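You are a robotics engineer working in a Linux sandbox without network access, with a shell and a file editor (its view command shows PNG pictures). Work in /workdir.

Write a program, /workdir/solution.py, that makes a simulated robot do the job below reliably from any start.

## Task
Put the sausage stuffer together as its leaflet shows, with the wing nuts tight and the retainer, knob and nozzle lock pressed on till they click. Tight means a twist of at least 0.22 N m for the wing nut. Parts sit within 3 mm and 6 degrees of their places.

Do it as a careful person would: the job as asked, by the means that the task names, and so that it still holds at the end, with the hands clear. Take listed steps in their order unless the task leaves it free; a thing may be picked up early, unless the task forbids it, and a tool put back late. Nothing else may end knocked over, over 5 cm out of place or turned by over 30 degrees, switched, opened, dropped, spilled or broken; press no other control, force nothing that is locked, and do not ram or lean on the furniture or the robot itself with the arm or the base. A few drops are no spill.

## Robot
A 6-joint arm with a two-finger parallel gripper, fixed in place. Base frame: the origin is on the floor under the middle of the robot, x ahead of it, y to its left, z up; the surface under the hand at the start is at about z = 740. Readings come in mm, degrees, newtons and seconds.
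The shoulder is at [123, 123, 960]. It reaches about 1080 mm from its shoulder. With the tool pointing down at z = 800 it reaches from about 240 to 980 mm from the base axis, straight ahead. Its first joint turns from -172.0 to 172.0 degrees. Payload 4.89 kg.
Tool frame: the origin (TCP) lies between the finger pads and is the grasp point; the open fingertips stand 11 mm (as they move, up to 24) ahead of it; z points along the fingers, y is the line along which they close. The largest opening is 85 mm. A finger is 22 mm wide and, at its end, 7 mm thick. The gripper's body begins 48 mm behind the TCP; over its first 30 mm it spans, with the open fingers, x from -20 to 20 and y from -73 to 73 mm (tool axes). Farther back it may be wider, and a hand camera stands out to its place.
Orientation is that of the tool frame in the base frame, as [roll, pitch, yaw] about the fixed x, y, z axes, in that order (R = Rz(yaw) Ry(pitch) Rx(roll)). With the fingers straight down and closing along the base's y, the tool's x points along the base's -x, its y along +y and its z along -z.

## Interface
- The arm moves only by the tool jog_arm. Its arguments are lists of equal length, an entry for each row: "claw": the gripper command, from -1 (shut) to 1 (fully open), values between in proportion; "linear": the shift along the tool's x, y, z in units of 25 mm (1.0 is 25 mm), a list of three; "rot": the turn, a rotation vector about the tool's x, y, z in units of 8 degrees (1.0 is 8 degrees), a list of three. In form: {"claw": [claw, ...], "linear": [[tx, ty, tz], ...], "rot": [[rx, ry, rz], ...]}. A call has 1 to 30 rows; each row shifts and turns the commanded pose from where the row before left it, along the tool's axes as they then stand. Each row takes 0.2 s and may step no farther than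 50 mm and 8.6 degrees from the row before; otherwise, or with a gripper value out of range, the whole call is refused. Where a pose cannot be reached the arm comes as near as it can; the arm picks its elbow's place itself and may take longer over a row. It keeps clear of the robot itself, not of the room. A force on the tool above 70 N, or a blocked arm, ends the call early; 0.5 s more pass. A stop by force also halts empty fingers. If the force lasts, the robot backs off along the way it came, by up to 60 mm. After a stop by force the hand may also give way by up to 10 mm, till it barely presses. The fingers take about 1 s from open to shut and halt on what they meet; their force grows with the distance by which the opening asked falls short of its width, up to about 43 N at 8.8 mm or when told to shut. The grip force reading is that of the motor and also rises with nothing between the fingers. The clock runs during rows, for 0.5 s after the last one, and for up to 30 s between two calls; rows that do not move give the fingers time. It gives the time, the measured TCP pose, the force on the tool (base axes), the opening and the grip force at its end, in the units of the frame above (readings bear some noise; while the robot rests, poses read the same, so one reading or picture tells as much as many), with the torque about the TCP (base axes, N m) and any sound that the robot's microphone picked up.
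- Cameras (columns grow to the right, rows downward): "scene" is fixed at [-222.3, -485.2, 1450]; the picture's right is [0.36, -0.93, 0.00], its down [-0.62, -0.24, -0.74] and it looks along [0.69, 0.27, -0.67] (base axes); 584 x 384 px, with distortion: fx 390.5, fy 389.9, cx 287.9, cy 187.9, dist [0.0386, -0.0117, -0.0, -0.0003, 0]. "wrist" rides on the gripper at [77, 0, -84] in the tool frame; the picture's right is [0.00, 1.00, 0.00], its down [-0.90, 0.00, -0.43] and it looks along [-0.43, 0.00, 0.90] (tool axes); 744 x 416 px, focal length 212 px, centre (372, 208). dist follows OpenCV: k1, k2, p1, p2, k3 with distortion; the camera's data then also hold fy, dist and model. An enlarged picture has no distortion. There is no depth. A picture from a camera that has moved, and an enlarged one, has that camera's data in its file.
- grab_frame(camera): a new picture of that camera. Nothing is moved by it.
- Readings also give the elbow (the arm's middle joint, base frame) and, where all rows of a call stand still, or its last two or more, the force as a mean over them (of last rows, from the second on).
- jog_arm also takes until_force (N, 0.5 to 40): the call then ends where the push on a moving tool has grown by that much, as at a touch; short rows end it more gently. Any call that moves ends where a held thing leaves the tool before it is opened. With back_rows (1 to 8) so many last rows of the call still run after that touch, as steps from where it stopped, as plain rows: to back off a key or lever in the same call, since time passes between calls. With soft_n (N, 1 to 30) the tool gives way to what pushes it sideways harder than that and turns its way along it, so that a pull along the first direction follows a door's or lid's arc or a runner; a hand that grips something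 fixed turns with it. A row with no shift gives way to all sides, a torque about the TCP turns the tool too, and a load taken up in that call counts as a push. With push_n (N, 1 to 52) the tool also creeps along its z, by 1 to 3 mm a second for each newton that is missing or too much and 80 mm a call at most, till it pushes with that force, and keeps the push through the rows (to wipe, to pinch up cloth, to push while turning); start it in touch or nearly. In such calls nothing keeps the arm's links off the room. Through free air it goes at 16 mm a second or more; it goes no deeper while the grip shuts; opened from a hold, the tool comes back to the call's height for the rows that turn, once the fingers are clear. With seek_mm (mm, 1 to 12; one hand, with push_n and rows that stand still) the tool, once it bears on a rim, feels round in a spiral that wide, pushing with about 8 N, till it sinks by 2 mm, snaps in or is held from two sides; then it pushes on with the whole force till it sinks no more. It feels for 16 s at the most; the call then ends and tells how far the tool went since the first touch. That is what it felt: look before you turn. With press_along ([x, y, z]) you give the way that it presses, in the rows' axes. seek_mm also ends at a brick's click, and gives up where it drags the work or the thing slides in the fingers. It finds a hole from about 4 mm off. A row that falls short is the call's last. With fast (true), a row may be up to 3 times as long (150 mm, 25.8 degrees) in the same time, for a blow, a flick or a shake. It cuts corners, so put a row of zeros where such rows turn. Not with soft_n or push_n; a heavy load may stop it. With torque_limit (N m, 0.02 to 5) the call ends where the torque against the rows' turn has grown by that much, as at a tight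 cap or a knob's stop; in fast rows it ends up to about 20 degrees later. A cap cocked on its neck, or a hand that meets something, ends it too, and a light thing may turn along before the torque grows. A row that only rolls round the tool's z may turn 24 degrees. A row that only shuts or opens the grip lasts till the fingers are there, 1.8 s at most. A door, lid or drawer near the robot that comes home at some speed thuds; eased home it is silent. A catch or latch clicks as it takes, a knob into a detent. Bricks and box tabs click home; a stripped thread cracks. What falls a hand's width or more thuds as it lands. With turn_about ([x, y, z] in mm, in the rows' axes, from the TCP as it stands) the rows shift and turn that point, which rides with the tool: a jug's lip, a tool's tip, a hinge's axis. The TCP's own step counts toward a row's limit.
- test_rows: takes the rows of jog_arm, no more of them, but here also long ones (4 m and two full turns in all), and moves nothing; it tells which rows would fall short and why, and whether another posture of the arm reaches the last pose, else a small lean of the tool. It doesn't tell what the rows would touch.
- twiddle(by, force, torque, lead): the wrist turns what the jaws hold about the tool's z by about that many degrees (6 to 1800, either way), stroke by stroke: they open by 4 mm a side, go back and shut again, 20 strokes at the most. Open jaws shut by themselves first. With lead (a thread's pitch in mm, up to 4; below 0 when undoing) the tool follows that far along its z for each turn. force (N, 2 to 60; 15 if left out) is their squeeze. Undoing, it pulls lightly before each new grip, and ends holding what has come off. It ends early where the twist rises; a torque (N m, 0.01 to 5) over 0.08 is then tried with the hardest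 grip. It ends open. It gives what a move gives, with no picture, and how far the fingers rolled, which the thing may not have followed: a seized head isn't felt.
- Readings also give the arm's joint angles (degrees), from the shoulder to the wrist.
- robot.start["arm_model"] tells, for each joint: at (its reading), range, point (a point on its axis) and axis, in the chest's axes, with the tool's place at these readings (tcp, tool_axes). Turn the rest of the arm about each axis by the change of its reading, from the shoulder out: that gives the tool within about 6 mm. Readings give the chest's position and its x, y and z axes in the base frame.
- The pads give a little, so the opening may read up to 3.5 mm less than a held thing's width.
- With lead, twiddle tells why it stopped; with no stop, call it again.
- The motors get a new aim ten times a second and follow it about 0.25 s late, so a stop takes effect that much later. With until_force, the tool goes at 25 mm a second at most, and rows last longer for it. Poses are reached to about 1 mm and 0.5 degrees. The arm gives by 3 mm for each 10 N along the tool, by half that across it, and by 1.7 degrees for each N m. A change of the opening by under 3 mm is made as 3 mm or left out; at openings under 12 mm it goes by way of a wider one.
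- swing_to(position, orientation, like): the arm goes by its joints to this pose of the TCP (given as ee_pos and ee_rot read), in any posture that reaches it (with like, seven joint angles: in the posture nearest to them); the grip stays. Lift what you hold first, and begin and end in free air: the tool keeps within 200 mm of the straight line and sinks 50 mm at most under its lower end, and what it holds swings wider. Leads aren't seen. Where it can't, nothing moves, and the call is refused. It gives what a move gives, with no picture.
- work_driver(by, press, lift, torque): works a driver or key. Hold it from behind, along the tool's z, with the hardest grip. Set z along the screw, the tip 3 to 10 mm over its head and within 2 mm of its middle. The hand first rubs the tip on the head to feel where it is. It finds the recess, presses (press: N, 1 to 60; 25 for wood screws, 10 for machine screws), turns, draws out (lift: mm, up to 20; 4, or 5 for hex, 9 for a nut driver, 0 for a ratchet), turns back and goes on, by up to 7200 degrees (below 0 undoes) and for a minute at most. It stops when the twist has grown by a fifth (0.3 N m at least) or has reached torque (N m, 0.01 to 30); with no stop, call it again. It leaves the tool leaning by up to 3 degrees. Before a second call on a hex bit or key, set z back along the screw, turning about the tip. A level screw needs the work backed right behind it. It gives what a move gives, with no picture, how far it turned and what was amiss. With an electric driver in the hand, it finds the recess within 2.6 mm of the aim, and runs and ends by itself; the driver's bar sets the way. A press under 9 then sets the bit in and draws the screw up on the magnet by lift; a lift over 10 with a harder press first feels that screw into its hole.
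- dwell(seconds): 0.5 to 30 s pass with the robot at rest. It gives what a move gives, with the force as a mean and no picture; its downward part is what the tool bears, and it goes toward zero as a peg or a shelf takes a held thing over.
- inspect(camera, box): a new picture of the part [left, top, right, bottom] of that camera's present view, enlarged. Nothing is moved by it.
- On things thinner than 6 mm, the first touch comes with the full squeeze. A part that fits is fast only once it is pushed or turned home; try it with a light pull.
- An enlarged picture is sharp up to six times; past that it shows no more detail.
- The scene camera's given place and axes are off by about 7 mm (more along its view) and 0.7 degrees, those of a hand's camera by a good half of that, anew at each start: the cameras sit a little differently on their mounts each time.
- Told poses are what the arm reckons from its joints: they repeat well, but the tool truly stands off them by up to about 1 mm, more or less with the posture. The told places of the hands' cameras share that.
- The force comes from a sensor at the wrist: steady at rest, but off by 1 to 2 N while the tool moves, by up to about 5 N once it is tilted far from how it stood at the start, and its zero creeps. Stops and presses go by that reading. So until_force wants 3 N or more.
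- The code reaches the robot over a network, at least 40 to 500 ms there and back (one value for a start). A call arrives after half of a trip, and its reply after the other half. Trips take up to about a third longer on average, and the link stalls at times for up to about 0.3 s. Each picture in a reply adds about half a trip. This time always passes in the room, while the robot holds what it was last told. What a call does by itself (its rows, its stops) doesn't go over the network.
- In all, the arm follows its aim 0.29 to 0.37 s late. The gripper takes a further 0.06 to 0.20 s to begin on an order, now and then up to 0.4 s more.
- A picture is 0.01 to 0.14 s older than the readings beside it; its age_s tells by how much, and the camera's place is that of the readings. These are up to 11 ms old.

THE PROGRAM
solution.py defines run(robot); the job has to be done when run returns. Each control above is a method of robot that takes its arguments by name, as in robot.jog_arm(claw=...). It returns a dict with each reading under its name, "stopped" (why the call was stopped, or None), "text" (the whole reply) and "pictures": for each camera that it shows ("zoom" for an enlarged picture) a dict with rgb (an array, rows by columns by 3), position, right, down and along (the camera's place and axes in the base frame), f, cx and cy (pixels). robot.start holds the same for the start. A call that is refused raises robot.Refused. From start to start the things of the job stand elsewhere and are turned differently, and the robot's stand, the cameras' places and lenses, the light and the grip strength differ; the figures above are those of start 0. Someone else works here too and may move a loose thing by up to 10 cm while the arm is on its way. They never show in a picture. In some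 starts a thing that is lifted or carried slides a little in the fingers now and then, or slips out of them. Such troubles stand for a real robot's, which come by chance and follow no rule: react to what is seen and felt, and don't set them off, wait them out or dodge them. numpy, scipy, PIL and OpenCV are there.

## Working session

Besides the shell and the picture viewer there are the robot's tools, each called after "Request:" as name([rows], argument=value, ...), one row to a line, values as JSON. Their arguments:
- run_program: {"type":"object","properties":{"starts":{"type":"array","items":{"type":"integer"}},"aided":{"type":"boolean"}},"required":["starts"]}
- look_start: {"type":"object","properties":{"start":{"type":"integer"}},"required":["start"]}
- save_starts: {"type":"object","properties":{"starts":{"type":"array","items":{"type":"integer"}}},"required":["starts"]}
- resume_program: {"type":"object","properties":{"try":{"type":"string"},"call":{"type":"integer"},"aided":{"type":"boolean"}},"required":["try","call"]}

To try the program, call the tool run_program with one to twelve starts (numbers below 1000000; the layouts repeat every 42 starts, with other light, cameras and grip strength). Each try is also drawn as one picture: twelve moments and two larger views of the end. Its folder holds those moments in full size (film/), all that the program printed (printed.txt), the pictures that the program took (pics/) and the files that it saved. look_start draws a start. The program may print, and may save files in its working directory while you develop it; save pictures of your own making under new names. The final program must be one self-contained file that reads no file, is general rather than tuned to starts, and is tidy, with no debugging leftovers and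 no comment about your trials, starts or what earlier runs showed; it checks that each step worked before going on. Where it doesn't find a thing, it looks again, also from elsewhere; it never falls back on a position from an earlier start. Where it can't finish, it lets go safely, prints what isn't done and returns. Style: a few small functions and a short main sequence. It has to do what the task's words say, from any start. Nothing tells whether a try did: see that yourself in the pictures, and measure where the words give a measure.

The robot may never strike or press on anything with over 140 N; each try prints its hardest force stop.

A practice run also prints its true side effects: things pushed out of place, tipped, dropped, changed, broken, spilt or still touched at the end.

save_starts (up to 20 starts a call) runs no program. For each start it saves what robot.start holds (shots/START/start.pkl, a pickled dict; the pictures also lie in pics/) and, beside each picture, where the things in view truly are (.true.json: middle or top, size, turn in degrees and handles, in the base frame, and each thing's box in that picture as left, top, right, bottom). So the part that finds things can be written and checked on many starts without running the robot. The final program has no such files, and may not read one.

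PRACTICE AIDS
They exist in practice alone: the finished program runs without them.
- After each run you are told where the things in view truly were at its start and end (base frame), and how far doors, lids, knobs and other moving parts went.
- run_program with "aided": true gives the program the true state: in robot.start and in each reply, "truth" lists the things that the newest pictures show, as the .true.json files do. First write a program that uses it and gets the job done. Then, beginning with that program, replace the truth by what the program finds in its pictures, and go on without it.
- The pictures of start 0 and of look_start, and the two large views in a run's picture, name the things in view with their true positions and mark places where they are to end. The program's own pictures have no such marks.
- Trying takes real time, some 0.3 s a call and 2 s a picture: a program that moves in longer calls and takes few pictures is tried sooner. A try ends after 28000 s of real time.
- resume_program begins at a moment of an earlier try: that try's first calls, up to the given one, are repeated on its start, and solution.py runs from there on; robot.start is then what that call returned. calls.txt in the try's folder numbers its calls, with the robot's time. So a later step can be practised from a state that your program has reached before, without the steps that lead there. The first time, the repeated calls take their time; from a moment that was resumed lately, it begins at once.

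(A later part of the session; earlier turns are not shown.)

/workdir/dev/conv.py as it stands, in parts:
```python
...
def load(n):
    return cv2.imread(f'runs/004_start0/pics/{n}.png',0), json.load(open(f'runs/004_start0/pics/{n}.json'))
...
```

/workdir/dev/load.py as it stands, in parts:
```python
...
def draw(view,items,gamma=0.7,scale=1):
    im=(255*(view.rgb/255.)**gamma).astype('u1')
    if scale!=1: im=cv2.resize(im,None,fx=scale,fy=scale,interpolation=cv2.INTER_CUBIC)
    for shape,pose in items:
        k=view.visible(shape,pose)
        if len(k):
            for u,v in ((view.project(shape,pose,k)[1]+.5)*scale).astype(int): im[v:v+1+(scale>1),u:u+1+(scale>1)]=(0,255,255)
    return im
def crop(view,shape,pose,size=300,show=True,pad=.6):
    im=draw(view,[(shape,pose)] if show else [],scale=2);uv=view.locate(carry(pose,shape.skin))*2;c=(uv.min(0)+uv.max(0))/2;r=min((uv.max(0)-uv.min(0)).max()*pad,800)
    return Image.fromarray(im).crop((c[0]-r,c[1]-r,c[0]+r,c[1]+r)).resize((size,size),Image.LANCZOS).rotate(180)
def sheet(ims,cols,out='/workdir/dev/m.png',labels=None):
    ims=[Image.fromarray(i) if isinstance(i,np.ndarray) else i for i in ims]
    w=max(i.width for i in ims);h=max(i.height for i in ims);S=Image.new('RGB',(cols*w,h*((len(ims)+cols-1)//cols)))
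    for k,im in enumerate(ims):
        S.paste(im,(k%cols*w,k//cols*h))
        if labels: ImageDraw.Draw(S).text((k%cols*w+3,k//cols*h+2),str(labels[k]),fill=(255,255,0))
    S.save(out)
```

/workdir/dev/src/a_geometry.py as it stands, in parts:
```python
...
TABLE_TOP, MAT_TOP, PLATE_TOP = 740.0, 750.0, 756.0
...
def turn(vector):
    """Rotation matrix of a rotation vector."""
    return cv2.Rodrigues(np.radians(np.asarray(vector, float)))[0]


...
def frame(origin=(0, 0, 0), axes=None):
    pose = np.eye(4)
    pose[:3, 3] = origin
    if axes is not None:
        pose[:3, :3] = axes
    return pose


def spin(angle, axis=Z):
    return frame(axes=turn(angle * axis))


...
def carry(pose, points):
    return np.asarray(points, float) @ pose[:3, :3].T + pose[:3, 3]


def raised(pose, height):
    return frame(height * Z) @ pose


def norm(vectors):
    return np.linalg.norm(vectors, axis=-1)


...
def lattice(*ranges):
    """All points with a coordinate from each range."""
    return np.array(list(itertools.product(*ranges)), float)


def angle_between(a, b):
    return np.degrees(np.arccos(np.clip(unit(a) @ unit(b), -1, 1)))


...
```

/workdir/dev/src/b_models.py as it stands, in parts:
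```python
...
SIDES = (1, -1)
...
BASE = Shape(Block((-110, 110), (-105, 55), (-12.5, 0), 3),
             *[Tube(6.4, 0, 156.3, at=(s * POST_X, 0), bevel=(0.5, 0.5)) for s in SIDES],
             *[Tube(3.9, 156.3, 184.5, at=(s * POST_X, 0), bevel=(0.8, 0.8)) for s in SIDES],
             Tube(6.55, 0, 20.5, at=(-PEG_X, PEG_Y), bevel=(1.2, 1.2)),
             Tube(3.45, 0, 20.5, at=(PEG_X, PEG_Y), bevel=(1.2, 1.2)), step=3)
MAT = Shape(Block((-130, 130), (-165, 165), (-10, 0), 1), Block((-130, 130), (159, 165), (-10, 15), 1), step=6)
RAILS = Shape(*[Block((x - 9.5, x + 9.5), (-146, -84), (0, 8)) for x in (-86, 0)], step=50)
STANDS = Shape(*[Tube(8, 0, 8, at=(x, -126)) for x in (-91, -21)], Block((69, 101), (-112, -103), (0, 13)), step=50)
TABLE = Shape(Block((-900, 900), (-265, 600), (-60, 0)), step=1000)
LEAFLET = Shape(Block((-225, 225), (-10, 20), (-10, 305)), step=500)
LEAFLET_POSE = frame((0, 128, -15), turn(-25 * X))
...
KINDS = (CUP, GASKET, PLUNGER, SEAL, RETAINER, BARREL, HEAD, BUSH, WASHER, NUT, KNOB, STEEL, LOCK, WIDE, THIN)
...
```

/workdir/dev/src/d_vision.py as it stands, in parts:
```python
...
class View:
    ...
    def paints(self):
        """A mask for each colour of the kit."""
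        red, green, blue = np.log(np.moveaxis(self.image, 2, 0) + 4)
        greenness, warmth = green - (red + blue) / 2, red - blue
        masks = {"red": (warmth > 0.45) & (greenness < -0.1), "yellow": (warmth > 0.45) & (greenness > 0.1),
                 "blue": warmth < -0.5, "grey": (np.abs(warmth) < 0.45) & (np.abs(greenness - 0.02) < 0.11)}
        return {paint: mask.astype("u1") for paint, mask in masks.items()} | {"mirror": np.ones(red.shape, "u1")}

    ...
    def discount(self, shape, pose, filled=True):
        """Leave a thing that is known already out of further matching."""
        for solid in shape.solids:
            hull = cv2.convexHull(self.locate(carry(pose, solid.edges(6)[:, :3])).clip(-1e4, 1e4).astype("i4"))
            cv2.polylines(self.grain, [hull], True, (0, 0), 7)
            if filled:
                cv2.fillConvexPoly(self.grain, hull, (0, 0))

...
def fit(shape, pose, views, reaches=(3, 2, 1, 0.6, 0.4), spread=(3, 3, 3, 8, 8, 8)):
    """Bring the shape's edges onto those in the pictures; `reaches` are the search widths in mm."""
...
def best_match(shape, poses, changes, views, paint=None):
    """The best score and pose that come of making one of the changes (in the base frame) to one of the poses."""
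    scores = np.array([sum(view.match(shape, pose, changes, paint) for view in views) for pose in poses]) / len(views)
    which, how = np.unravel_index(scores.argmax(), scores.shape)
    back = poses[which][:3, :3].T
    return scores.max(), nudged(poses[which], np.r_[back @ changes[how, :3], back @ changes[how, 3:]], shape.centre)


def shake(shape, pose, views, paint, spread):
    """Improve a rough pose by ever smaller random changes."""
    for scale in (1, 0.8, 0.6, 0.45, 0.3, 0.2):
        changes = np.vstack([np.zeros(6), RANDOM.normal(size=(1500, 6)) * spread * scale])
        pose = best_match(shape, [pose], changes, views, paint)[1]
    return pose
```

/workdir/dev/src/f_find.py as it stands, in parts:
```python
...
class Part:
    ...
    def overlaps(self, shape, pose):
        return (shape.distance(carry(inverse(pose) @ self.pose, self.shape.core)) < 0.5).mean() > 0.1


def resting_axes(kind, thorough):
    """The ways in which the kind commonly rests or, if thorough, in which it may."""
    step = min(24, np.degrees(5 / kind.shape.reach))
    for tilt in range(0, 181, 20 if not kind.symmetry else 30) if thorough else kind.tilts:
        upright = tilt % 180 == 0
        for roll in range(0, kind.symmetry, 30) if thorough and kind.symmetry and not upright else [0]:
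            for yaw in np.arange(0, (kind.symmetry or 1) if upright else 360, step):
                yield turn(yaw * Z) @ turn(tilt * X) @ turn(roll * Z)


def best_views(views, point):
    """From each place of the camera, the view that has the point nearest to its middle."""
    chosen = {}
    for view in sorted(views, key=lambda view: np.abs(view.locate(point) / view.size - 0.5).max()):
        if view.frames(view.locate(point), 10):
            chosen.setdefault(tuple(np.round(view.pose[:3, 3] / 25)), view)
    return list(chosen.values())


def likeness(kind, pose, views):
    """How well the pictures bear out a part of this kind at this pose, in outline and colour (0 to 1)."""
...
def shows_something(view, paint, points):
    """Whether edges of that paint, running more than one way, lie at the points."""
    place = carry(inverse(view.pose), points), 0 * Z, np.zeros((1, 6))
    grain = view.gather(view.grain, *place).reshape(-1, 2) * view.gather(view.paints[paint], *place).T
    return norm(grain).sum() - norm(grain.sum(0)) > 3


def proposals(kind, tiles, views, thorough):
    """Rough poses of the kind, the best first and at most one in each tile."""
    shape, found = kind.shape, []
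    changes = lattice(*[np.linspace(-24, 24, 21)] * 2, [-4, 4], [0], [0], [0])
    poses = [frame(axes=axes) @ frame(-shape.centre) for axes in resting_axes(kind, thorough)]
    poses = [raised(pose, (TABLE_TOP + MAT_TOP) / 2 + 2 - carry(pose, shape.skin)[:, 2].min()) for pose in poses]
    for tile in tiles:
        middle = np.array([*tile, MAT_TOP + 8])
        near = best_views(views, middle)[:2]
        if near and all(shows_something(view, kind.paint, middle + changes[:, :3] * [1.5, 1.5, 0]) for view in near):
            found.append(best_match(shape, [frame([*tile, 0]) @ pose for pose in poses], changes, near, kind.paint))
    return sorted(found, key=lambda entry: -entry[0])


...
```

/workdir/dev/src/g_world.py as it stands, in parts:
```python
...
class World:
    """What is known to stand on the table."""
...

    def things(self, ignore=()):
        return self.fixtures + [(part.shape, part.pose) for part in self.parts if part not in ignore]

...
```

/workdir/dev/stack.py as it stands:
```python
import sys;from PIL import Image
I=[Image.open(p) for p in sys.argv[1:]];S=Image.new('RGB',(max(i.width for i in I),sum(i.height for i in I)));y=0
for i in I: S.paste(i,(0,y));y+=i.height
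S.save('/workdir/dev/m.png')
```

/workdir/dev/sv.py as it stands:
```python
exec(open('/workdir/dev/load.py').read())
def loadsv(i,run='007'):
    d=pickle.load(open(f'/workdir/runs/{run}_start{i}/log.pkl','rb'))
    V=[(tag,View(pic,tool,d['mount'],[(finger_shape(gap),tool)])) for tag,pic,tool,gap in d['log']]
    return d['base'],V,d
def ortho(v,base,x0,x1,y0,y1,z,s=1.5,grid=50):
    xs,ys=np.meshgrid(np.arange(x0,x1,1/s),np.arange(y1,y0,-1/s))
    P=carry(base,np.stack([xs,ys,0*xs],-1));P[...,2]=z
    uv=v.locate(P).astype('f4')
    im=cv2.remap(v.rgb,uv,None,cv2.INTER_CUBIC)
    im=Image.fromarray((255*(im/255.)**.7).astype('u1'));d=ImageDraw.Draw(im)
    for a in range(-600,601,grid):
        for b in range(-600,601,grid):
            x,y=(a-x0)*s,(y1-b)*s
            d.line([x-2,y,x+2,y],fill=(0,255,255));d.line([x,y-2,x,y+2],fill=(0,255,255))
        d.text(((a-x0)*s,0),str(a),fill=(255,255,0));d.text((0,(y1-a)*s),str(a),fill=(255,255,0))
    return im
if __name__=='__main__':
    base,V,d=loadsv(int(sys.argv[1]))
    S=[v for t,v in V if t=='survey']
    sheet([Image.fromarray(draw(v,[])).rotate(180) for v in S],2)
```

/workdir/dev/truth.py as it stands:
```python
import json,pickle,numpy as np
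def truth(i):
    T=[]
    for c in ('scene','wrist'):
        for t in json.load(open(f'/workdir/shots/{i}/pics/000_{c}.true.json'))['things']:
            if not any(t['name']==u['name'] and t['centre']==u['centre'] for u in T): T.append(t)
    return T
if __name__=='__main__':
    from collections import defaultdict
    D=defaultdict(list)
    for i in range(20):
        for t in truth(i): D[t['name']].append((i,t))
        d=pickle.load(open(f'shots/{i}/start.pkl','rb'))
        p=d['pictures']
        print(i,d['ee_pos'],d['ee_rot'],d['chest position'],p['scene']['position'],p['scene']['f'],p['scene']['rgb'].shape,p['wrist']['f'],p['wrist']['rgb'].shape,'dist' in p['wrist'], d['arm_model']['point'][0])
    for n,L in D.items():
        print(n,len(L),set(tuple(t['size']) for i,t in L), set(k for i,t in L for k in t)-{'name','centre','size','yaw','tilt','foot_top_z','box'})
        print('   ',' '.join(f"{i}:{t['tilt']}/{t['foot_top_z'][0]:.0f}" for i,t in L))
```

```bash
cd /workdir/dev; python - <<'EOF'
p='/workdir/dev/src/f_find.py';s=open(p).read()
old=s[s.index('def resting_axes'):s.index('def best_views')]
s=s.replace(old,'''def resting_axes(kind, effort):
    """The ways in which the kind may rest: upright, commonly (effort 1), or at all (effort 2)."""
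    step = min(24, np.degrees(5 / kind.shape.reach))
    for tilt in ([0], kind.tilts, range(0, 181, 30 if kind.symmetry else 15))[effort]:
        upright = tilt % 180 == 0
        for roll in range(0, kind.symmetry, 30) if effort == 2 and kind.symmetry and not upright else [0]:
            for yaw in np.arange(0, (kind.symmetry or 1) if upright else 360, step):
                yield turn(yaw * Z) @ turn(tilt * X) @ turn(roll * Z)


''')
old=s[s.index('def proposals'):]
s=s.replace(old,'''def proposals(kind, tiles, views, effort):
    """Rough poses of the kind, the best first and at most one in each tile."""
    shape, found = kind.shape, []
    changes = lattice(*[np.linspace(-24, 24, 21)] * 2, (-5, 0, 5, 10), [0], [0], [0])
    poses = [frame(axes=axes) @ frame(-shape.centre) for axes in resting_axes(kind, effort)]
    poses = [raised(pose, TABLE_TOP + 5 - carry(pose, shape.skin)[:, 2].min()) for pose in poses]
    for tile in tiles:
        middle = np.array([*tile, MAT_TOP + 8])
        near = best_views(views, middle)
        if sum(shows_something(view, kind.paint, middle + changes[::2, :3] * [1.2, 1.2, 0]) for view in near) > len(near) / 2:
            found.append(best_match(shape, [frame([*tile, 0]) @ pose for pose in poses], changes, near, kind.paint))
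    return [pose for score, pose in sorted(found, key=lambda entry: -entry[0]) if score > 0.2]


def refined(kind, pose, views, tries=3):
    """The part that fits the views best near a rough pose."""
    shape, tilt, parts = kind.shape, min(12, 300 / kind.shape.reach), []
    for attempt in range(tries + 1):
        start = shake(shape, pose, views, kind.paint, (2, 2, 3, tilt, tilt, tilt)) if attempt else pose
        fitted = fit(shape, start, views, (2, 1.2, 0.6), (3, 3, 3, 5, 5, 5))
        parts.append(Part(kind, fitted, likeness(kind, fitted, views)))
        if parts[-1].score > 0.8:
            break
    return max(parts, key=lambda part: part.score)


def identify(world, tiles, views):
    """Add to the world those of its missing parts that the views show in the tiles."""
    for view, (shape, pose) in itertools.product(views, world.things()):
        view.discount(shape, pose, filled=shape not in (MAT, TABLE))
    for effort, enough in enumerate((0.68, 0.65, 0.5)):
        found = [refined(kind, pose, best_views(views, carry(pose, kind.shape.centre)))
                 for kind in world.missing() if effort != 1 or kind.tilts != (0,)
                 for pose in proposals(kind, tiles, views, effort)[:2 * kind.count + effort]]
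        LOG(effort, found)
        for part in sorted(found, key=lambda part: -part.score):
            if part.score > enough and part.kind in world.missing() and not any(part.overlaps(other.shape, other.pose) for other in world.parts):
                world.parts.append(part)
                for view in views:
                    view.discount(part.shape, part.pose)
''')
open(p,'w').write(s)
p='/workdir/dev/src/g_world.py';s=open(p).read()
s=s.replace('''    def things(self''','''    def missing(self):
        return [kind for kind in KINDS if sum(part.kind is kind for part in self.parts) < kind.count]

    def things(self''')
open(p,'w').write(s)
EOF
cat > t13.py <<'EOF'
exec(open('/workdir/dev/sv.py').read().split("if __name__")[0])
from truth import truth
for i in map(int,sys.argv[1:]):
    base,V,d=loadsv(i,'008');S=[v for t,v in V if t.startswith('survey')];T=truth(i);del V,d
    xs=np.arange(135,540,50);tiles=carry(base,lattice(np.r_[-xs,xs],np.arange(-230,100,50),[0]))[:,:2]
    t0=time.time();w=World();w.fixtures=[(BASE,base),(LEAFLET,base@LEAFLET_POSE),(TABLE,raised(base,-15.5))]
    for s,extra in zip(SIDES,(STANDS,RAILS)):
        P=base@frame((s*298,-55,-5));W=(S[:24] if s>0 else S[24:])[:12]
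        P=best_match(MAT,[P@spin(a) for a in range(-6,7,2)],lattice(range(-30,31,2),range(-30,31,2),[0],[0],[0],[0]),W)[1]
        P=fit(MAT,P,W,(5,3,2,1),(30,30,.1,.02,.02,10));w.fixtures+=[(MAT,P)]
    def err(c):
        tc=np.array([u['centre'] for u in T if u['name']==c.kind.name]).reshape(-1,3)
        return norm(tc-c.centre).min() if len(tc) else -1
    def LOG(e,found): print('  effort',e,round(time.time()-t0),[k.name[:5] for k in w.missing()] if e else '','wrong:',[f'{c.kind.name[:7]} {c.score:.2f} d{err(c):.0f}' for c in found if err(c)>15 and c.score>.45])
    print('start',i);identify(w,tiles,S)
    print('  ',' '.join(f"{c.kind.name[:5]}:{c.score:.2f}"+(f"/d{err(c):.0f}" if err(c)>1.6 else '')+(f"/t{angle_between(c.pose[:3,2],Z):.0f}" if angle_between(c.pose[:3,2],Z)>3 else '') for c in w.parts),'MISSING',[k.name for k in w.missing()],flush=True)
    pickle.dump(dict(base=base,mats=[P for s,P in w.fixtures[3:]],parts=[(c.kind.name,c.pose) for c in w.parts]),open(f'/workdir/dev/world{i}.pkl','wb'))
    ps=[c for c in w.parts if c.score<.75]
    if ps: sheet([crop(v,c.shape,c.pose,150) for c in ps for v in (best_views(S,c.centre)*4)[:4]],12,f'/tmp/c{i}.png',[f'{i} {c.kind.name} {c.score:.2f}' for c in ps for v in range(4)])
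EOF
export OMP_NUM_THREADS=1; rm /tmp/c?.png; (python t13.py 0 3 > /tmp/a.txt &  python t13.py 2 9 > /tmp/b.txt; wait); cat /tmp/a.txt /tmp/b.txt; python stack.py /tmp/c?.png
```

```text
Still running in the background as job /tmp/bash_jobs.1000/b19713a54697 (pid 2488).
```

```bash
cat /tmp/a.txt /tmp/b.txt; free -m; ps aux --sort=-rss | head -4
```

```text
start 0
  effort 0 61  wrong: ['outlet  0.55 d26', 'palm kn 0.49 d542']
  effort 1 126 ['wing ', 'steel', 'wide '] wrong: ['wide no 0.49 d284', 'wide no 0.47 d284']
  effort 2 346 ['wing '] wrong: []
   cross:0.96 washe:0.94 nozzl:0.91 palm :0.88 thin :0.88 plung:0.82 washe:0.82/t5 pisto:0.80 barre:0.80 retai:0.79 gaske:0.76 guide:0.75 outle:0.70 wide :0.89 steel:0.81/t96 wing :0.63/t91 wing :0.56/t92 MISSING []
               total        used        free      shared  buff/cache   available
Mem:            3984        1482        2297          13         427        2501
Swap:              0           0           0
USER       PID %CPU %MEM    VSZ   RSS TTY      STAT START   TIME COMMAND
```

```bash
kill -- -$(cat /tmp/bash_jobs.1000/b19713a54697/pid); cd /workdir/dev; cat > t14.py <<'EOF'
exec(open('/workdir/dev/sv.py').read().split("if __name__")[0])
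i=0
base,V,d=loadsv(i,'008');S=[v for t,v in V if t.startswith('survey')][:24];W=pickle.load(open('world0.pkl','rb'))
K={k.name:k for k in KINDS}
for v in S:
    v.discount(BASE,base);v.discount(LEAFLET,base@LEAFLET_POSE);v.discount(TABLE,raised(base,-15.5),False)
    for P in W['mats']: v.discount(MAT,P,False)
ims=[]
for v in S[0:3]+S[9:12]+S[15:18]:
    g=norm(v.grain);im=draw(v,[]).astype('f4')*.6;im[...,0]+=g*100;im[...,2]+=g*100*v.paints['grey'];ims.append(cv2.resize(im.astype('u1')[::-1,::-1],None,fx=.8,fy=.8))
sheet(ims,3)
EOF
python t14.py
```

```text
(no output)
```

View /workdir/dev/m.png

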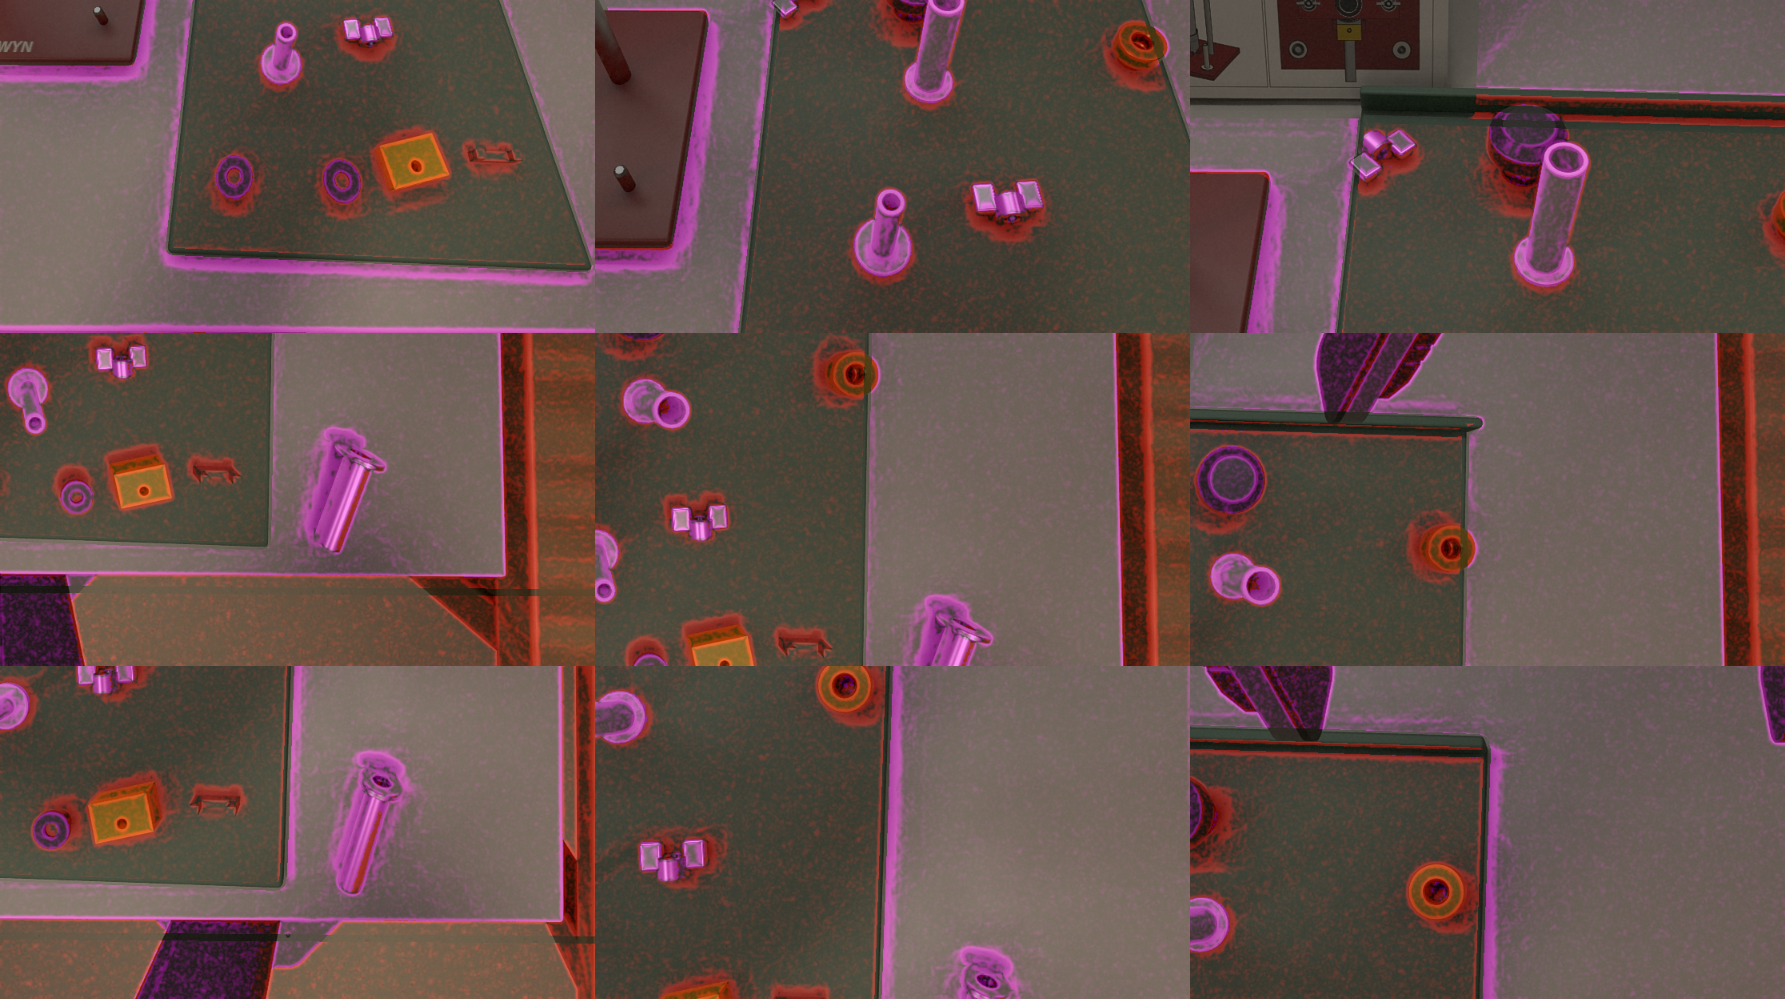

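```bash
cd /workdir/dev; ls -la . src; cat src/a_geometry.py src/b_models.py
```

```text
.:
total 9452
drwxr-xr-x 3 agent agent    4096 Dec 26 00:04 .
drwxr-xr-x 7 agent agent    4096 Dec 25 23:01 ..
-rw-r--r-- 1 agent agent     310 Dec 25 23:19 build.py
-rw-r--r-- 1 agent agent    1147 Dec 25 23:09 conv.py
-rw-r--r-- 1 agent agent     339 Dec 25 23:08 crops.py
-rw-r--r-- 1 agent agent     808 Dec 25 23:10 dev1.py
-rw-r--r-- 1 agent agent    3072 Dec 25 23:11 dims.py
-rw-r--r-- 1 agent agent     980 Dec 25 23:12 dims2.py
-rw-r--r-- 1 agent agent    3915 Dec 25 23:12 dims3.py
-rw-r--r-- 1 agent agent    7635 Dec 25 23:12 geo.py
-rw-r--r-- 1 agent agent     715 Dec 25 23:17 grip.py
-rw-r--r-- 1 agent agent    2482 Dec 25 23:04 lib0.py
-rw-r--r-- 1 agent agent    1396 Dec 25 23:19 load.py
-rw-r--r-- 1 agent agent 2350435 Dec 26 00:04 m.png
-rw-r--r-- 1 agent agent 3472111 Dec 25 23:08 m2.png
-rw-r--r-- 1 agent agent     685 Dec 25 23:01 mont.py
-rw-r--r-- 1 agent agent    1603 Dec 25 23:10 ortho.py
-rw-r--r-- 1 agent agent 3689231 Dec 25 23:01 s.png
-rw-r--r-- 1 agent agent     562 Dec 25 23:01 sheet.py
drwxr-xr-x 2 agent agent    4096 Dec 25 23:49 src
-rw-r--r-- 1 agent agent     217 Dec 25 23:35 stack.py
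-rw-r--r-- 1 agent agent    1065 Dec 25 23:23 sv.py
-rw-r--r-- 1 agent agent     767 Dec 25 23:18 t1.py
-rw-r--r-- 1 agent agent     637 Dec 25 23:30 t10.py
-rw-r--r-- 1 agent agent    1743 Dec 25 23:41 t11.py
-rw-r--r-- 1 agent agent     552 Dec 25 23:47 t12.py
-rw-r--r-- 1 agent agent    1799 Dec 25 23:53 t13.py
-rw-r--r-- 1 agent agent     600 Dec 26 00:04 t14.py
-rw-r--r-- 1 agent agent     375 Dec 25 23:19 t2.py
-rw-r--r-- 1 agent agent     520 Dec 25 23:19 t3.py
-rw-r--r-- 1 agent agent     515 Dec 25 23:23 t4.py
-rw-r--r-- 1 agent agent     455 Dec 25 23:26 t5.py
-rw-r--r-- 1 agent agent    1586 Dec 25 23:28 t6.py
-rw-r--r-- 1 agent agent     504 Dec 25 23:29 t7.py
-rw-r--r-- 1 agent agent    1168 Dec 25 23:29 t8.py
-rw-r--r-- 1 agent agent     529 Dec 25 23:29 t9.py
-rw-r--r-- 1 agent agent    1798 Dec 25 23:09 tri.py
-rw-r--r-- 1 agent agent    1010 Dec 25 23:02 truth.py
-rw-r--r-- 1 agent agent    3610 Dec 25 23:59 world0.pkl
-rw-r--r-- 1 agent agent    2315 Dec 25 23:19 x_survey.py
-rw-r--r-- 1 agent agent    2185 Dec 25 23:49 x_survey2.py

src:
total 64
drwxr-xr-x 2 agent agent  4096 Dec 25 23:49 .
drwxr-xr-x 3 agent agent  4096 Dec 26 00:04 ..
-rw-r--r-- 1 agent agent  7745 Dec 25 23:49 a_geometry.py
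-rw-r--r-- 1 agent agent  5493 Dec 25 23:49 b_models.py
-rw-r--r-- 1 agent agent  5785 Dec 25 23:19 c_arm.py
-rw-r--r-- 1 agent agent 10854 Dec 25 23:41 d_vision.py
-rw-r--r-- 1 agent agent  3275 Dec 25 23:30 e_setup.py
-rw-r--r-- 1 agent agent  4624 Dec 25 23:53 f_find.py
-rw-r--r-- 1 agent agent  4187 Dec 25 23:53 g_world.py
"""Assembles the sausage stuffer in the order of its leaflet.

Lengths are in mm and angles in degrees; a pose is a 4 x 4 matrix in the robot's base frame.
"""
import functools
import itertools

import cv2
import numpy as np
from scipy.spatial.transform import Rotation

X, Y, Z = np.eye(3)
RANDOM = np.random.default_rng(0)
TABLE_TOP, MAT_TOP, PLATE_TOP = 740.0, 750.0, 756.0


class Trouble(Exception):
    """A step did not go as planned."""


# ---------------------------------------------------------------- poses

def turn(vector):
    """Rotation matrix of a rotation vector."""
    return cv2.Rodrigues(np.radians(np.asarray(vector, float)))[0]


def twist(matrix):
    """Rotation vector of a rotation matrix."""
    return Rotation.from_matrix(matrix[:3, :3]).as_rotvec(degrees=True)


def frame(origin=(0, 0, 0), axes=None):
    pose = np.eye(4)
    pose[:3, 3] = origin
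    if axes is not None:
        pose[:3, :3] = axes
    return pose


def spin(angle, axis=Z):
    return frame(axes=turn(angle * axis))


def inverse(pose):
    return frame(-pose[:3, :3].T @ pose[:3, 3], pose[:3, :3].T)


def carry(pose, points):
    return np.asarray(points, float) @ pose[:3, :3].T + pose[:3, 3]


def raised(pose, height):
    return frame(height * Z) @ pose


def norm(vectors):
    return np.linalg.norm(vectors, axis=-1)


def unit(vectors):
    return vectors / (norm(vectors)[..., None] + 1e-12)


def heading(vector):
    return np.degrees(np.arctan2(vector[1], vector[0]))


def tween(poses, step):
    """The poses with others between them, no more than `step` mm or half as many degrees apart."""
    dense = [poses[0]]
    for a, b in zip(poses, poses[1:]):
        shift, rotation = b[:3, 3] - a[:3, 3], twist(inverse(a) @ b)
        shares = np.linspace(0, 1, int(max(norm(shift), 2 * norm(rotation)) / step) + 2)[1:]
        dense += [frame(a[:3, 3] + share * shift, a[:3, :3] @ turn(share * rotation)) for share in shares]
    return dense


def lattice(*ranges):
    """All points with a coordinate from each range."""
    return np.array(list(itertools.product(*ranges)), float)


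def angle_between(a, b):
    return np.degrees(np.arccos(np.clip(unit(a) @ unit(b), -1, 1)))


# ---------------------------------------------------------------- solids
# An edge sample is a row (point, tangent, radius); with a radius it stands for the outline of a rod.

def line_samples(a, b, radius, step):
    a, b = np.array(a, float), np.array(b, float)
    count = max(1, round(norm(b - a) / step))
    points = a + np.outer((np.arange(count) + 0.5) / count, b - a)
    sides = (radius, -radius) if radius else (0,)
    return np.vstack([np.c_[points, np.tile([*unit(b - a), r], (count, 1))] for r in sides])


def circle_samples(centre, radius, step):
    count = max(8, round(2 * np.pi * radius / step))
    angle = (np.arange(count) + 0.5) * 2 * np.pi / count
    c, s, zero = np.cos(angle), np.sin(angle), np.zeros(count)
    return np.c_[np.asarray(centre) + radius * np.c_[c, s, zero], -s, c, zero, zero]


class Tube:
    """An upright cylinder, with a bore and a bevel (width, height) round its top if given."""

    def __init__(self, radius, bottom, top, bore=0, at=(0, 0), bevel=(0, 0)):
        self.radius, self.bottom, self.top = radius, bottom, top
        self.bore, self.at, self.bevel = bore, at, bevel

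    def distance(self, points):
        r, z = np.hypot(points[..., 0] - self.at[0], points[..., 1] - self.at[1]), points[..., 2]
        a = np.maximum(r - self.radius, self.bore - r) if self.bore else r - self.radius
        b = np.maximum(self.bottom - z, z - self.top)
        gap = np.hypot(np.maximum(a, 0), np.maximum(b, 0)) + np.minimum(np.maximum(a, b), 0)
        width, height = self.bevel
        if width:
            slope = ((r - self.radius + width) * height + (z - self.top) * width) / np.hypot(width, height)
            gap = np.maximum(gap, slope)
        return gap

    def edges(self, step):
        width, height = self.bevel
        rings = [(self.radius, self.bottom), (self.radius, self.top - height)]
        rings += [(self.radius - width, self.top)] if width else []
        rings += [(self.bore, self.bottom), (self.bore, self.top)] if self.bore else []
        sides = line_samples([*self.at, self.bottom], [*self.at, self.top - height], self.radius, step)
        return np.vstack([sides] + [circle_samples([*self.at, z], r, step) for r, z in rings])


class Block:
    """A box over three ranges, its edges rounded by `soft`."""

    def __init__(self, xs, ys, zs, soft=0):
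        low, high = np.sort([xs, ys, zs]).T
        self.centre, self.half, self.soft = (low + high) / 2, (high - low) / 2 - soft, soft

    def distance(self, points):
        q = np.abs(points - self.centre) - self.half
        return norm(np.maximum(q, 0)) + np.minimum(q.max(-1), 0) - self.soft

    def edges(self, step):
        lines = []
        for axis, signs in itertools.product(range(3), itertools.product((-1, 1), repeat=2)):
            ends = [self.centre + self.half * np.insert(signs, axis, end) for end in (-1, 1)]
            lines.append(line_samples(*ends, self.soft, step))
        return np.vstack(lines)


class Shape:
    """A union of solids; `marks` are further level circles (centre, radius) that show on it."""

    def __init__(self, *solids, marks=(), step=1.5):
        self.solids = solids
        samples = np.vstack([s.edges(step) for s in solids] + [circle_samples(*m, step) for m in marks])
        self.points, self.tangents, self.radii = samples[:, :3], samples[:, 3:6], samples[:, 6]
        self.skin = np.vstack([self.outline(eye)[0] for eye in 1e4 * np.array([X + Z, Y + Z])])
        low, high = self.skin.min(0), self.skin.max(0)
        self.centre, self.reach = (low + high) / 2, norm(high - low) / 2
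        scatter = RANDOM.uniform(low, high, (2000, 3))
        self.core = scatter[self.distance(scatter) < -0.5][:100]

    def distance(self, points):
        return np.min([s.distance(points) for s in self.solids], axis=0)

    def outline(self, eye, pick=slice(None)):
        """Points and tangents of the edges as they lie for a viewer at `eye`."""
        points, tangents, radii = self.points[pick], self.tangents[pick], self.radii[pick, None]
        toward = eye - points
        toward -= tangents * (toward * tangents).sum(-1, keepdims=True)
        far = norm(toward)[..., None] + 1e-9
        sine = np.clip(radii / far, -1, 1)
        aside = sine * toward + np.sqrt(1 - sine ** 2) * np.cross(tangents, toward)
        return points + radii * aside / far, tangents

    def hides(self, points, eye):
        """Which of the points this shape hides from `eye`."""
        rays, depth = unit(eye - points), np.full(len(points), 0.7)
        nearest = ((self.centre - points) * rays).sum(1)
        end = np.minimum(norm(eye - points), nearest + self.reach)
        hidden = np.zeros(len(points), bool)
        live = np.flatnonzero(norm(points + rays * nearest[:, None] - self.centre) < self.reach + 1)
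        while len(live):
            gap = self.distance(points[live] + rays[live] * depth[live, None])
            hidden[live] = gap < -0.1
            depth[live] += np.maximum(gap, 0) + 0.8 + 0.02 * depth[live]
            live = live[~hidden[live] & (depth[live] < end[live])]
        return hidden

    @functools.cache
    def facing(self, direction):
        """Indices of some edge samples that show from far off in this direction."""
        eye = self.centre + 400 * unit(np.array(direction, float))
        points, tangents = self.outline(eye)
        keep = np.flatnonzero(np.abs(tangents @ unit(eye - self.centre)) < 0.9)
        keep = RANDOM.permutation(keep)[:400]
        return keep[~self.hides(points[keep], eye)][:70]


# ---------------------------------------------------------------- the kit
# The base's frame lies on its plate between the posts: x to the right, y to the back, z up.

SIDES = (1, -1)
POST_X, PEG_X, PEG_Y = 62, 82, -73
BASE = Shape(Block((-110, 110), (-105, 55), (-12.5, 0), 3),
             *[Tube(6.4, 0, 156.3, at=(s * POST_X, 0), bevel=(0.5, 0.5)) for s in SIDES],
             *[Tube(3.9, 156.3, 184.5, at=(s * POST_X, 0), bevel=(0.8, 0.8)) for s in SIDES],
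             Tube(6.55, 0, 20.5, at=(-PEG_X, PEG_Y), bevel=(1.2, 1.2)),
             Tube(3.45, 0, 20.5, at=(PEG_X, PEG_Y), bevel=(1.2, 1.2)), step=3)
MAT = Shape(Block((-130, 130), (-165, 165), (-10, 0), 1), Block((-130, 130), (159, 165), (-10, 15), 1), step=6)
RAILS = Shape(*[Block((x - 9.5, x + 9.5), (-146, -84), (0, 8)) for x in (-86, 0)], step=50)
STANDS = Shape(*[Tube(8, 0, 8, at=(x, -126)) for x in (-91, -21)], Block((69, 101), (-112, -103), (0, 13)), step=50)
TABLE = Shape(Block((-900, 900), (-265, 600), (-60, 0)), step=1000)
LEAFLET = Shape(Block((-225, 225), (-10, 20), (-10, 305)), step=500)
LEAFLET_POSE = frame((0, 128, -15), turn(-25 * X))


class Kind:
    """A kind of part, its origin in the middle of its underside.

    `symmetry` is the turn about z that leaves it the same (0 for a round part), and `tilts` are the turns
    about x at which it commonly rests.
    """

    def __init__(self, name, paint, shape, symmetry=0, tilts=(0,), count=1):
        self.name, self.paint, self.shape = name, paint, shape
        self.symmetry, self.tilts, self.count = symmetry, tilts, count


def nozzle(radius, length):
    return Shape(Tube(15, 0, 3, radius - 2.1), Tube(radius, 3, length, radius - 2.1))


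CUP = Kind("outlet cup", "grey", Shape(
    Tube(29.3, 0, 32), Tube(29.3, 32, 48, 26.8), Block((-18.7, 18.7), (-49.5, -20), (0, 31.5)),
    *[Block((s * 16, s * 18.7), (-58, -49.5), (0, 31.5)) for s in SIDES],
    *[Block((s * 11, s * 18.7), (-58, -54.5), (0, 31.5)) for s in SIDES],
    Tube(3, 31.5, 43, at=(0, -42), bevel=(0.7, 0.7)), marks=[((0, 0, 32), 10.9)]), symmetry=360)
GASKET = Kind("gasket", "red", Shape(Tube(26, 0, 5, 17)))
PLUNGER = Kind("plunger", "grey", Shape(Tube(23, 0, 8), Tube(14, 8, 12.3), Tube(6, 12.3, 178)))
SEAL = Kind("piston seal", "blue", Shape(Tube(23, 0, 6, 14.5)))
RETAINER = Kind("retainer disc", "grey", Shape(Tube(22, 0, 11, 6.2, bevel=(1.7, 1.7))), tilts=(0, 24))
BARREL = Kind("barrel", "mirror", Shape(Tube(26, 0, 120, 24)))
HEAD = Kind("cross head", "red", Shape(Block((-78, 78), (-24, 24), (0, 12)), marks=[
    ((0, 0, 12), 10.1), *[((s * POST_X, 0, 12), 4.6) for s in SIDES]]), symmetry=180)
BUSH = Kind("guide bush", "yellow", Shape(Tube(9.55, 0, 10, 6.6), Tube(15, 10, 21, 6.6)), tilts=range(0, 181, 30))
WASHER = Kind("washer", "grey", Shape(Tube(12, 0, 3, 4.7), step=1), count=2)
NUT = Kind("wing nut", "grey", Shape(Tube(8.5, 0, 11.5, 4.2), *[
    Block((s * 6, s * 19), (-2.5, 2.5), (4, 21), 1.5) for s in SIDES], step=1), 180, (0, 90), count=2)
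KNOB = Kind("palm knob", "grey", Shape(Tube(12.75, 0, 19), Tube(21, 19, 37, bevel=(7, 6))), tilts=(0, 65, 90))
STEEL = Kind("steel nozzle", "grey", nozzle(8.3, 75), tilts=(85, 100))
LOCK = Kind("nozzle lock", "yellow", Shape(Block((-19, 19), (-16, 9), (0, 16)), marks=[((0, 0, 16), 3.3)]), 360)
WIDE = Kind("wide nozzle", "grey", nozzle(9.5, 85), tilts=(0, 94))
THIN = Kind("thin nozzle", "grey", nozzle(6.2, 65), tilts=(0, 98))
KINDS = (CUP, GASKET, PLUNGER, SEAL, RETAINER, BARREL, HEAD, BUSH, WASHER, NUT, KNOB, STEEL, LOCK, WIDE, THIN)


# ---------------------------------------------------------------- the gripper, in the tool's frame

CAMERA_MOUNT = frame((77, 0, -84.2), turn(90 * Z) @ turn(-25.5 * X))


def fingertip(gap):
    """How far the fingertips stand ahead of the TCP at this opening."""
    return np.sqrt(57.15 ** 2 - (gap / 2 - 5.2) ** 2) - 32.3


def finger_shape(gap):
    """The fingers as they block the hand camera's view."""
    tip, inner = fingertip(gap), gap / 2
    pads = [Block((-12, 12), (s * (inner - 0.5), s * (inner + 8)), (tip - 38, tip + 1)) for s in SIDES]
    backs = [Block((-9, 9), (s * (inner + 6), s * (inner + 15)), (tip - 40, tip - 5)) for s in SIDES]
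    links = [Block((-18, 18), (s * inner, s * 75), (-90, tip - 36)) for s in SIDES]
    return Shape(*pads, *backs, *links, Block((-21, 21), (-45, 45), (-90, -46)), step=50)


def balls(xs, ys, zs, radius):
    centres = lattice(xs, ys, zs)
    return np.c_[centres, np.full(len(centres), radius)]


@functools.cache
def hand_balls(gap):
    """Balls (centre, radius) that fill the hand at this opening, with some room to spare round its body."""
    tip, inner = fingertip(gap), gap / 2
    knuckle, joint = np.array([inner + 7.5, tip - 43.5]), np.array([inner + 25.5, tip - 50.5])
    bars = np.vstack([np.linspace(knuckle, (13, -88), 4), np.linspace(joint, (55 + gap / 12, -65 - 0.28 * gap), 4)])
    half = np.vstack([
        balls((-7.5, -2.5, 2.5, 7.5), [inner + 3.5], tip - np.linspace(3.5, 34, 6), 3.5),
        balls((-7, 0, 7), (inner + 1, inner + 6), [tip - 1], 1),
        balls((-3.5, 3.5), [inner + 9.5], tip - np.linspace(10.5, 34, 4), 4.5),
        *[balls((-11, 0, 11), [y], [z], 9.5) for y, z in bars],
        balls((-10, 10), [7], [-57], 12), balls([0], [20], [-80], 26), balls([-45], [7], (-92, -105, -118), 15),
        balls([82], [8], (-99, -104), 20), balls([52], [0], [-119], 14), balls([0], [0], range(-125, -240, -25), 42)])
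    return np.vstack([half, half * [1, -1, 1, 1]])
```

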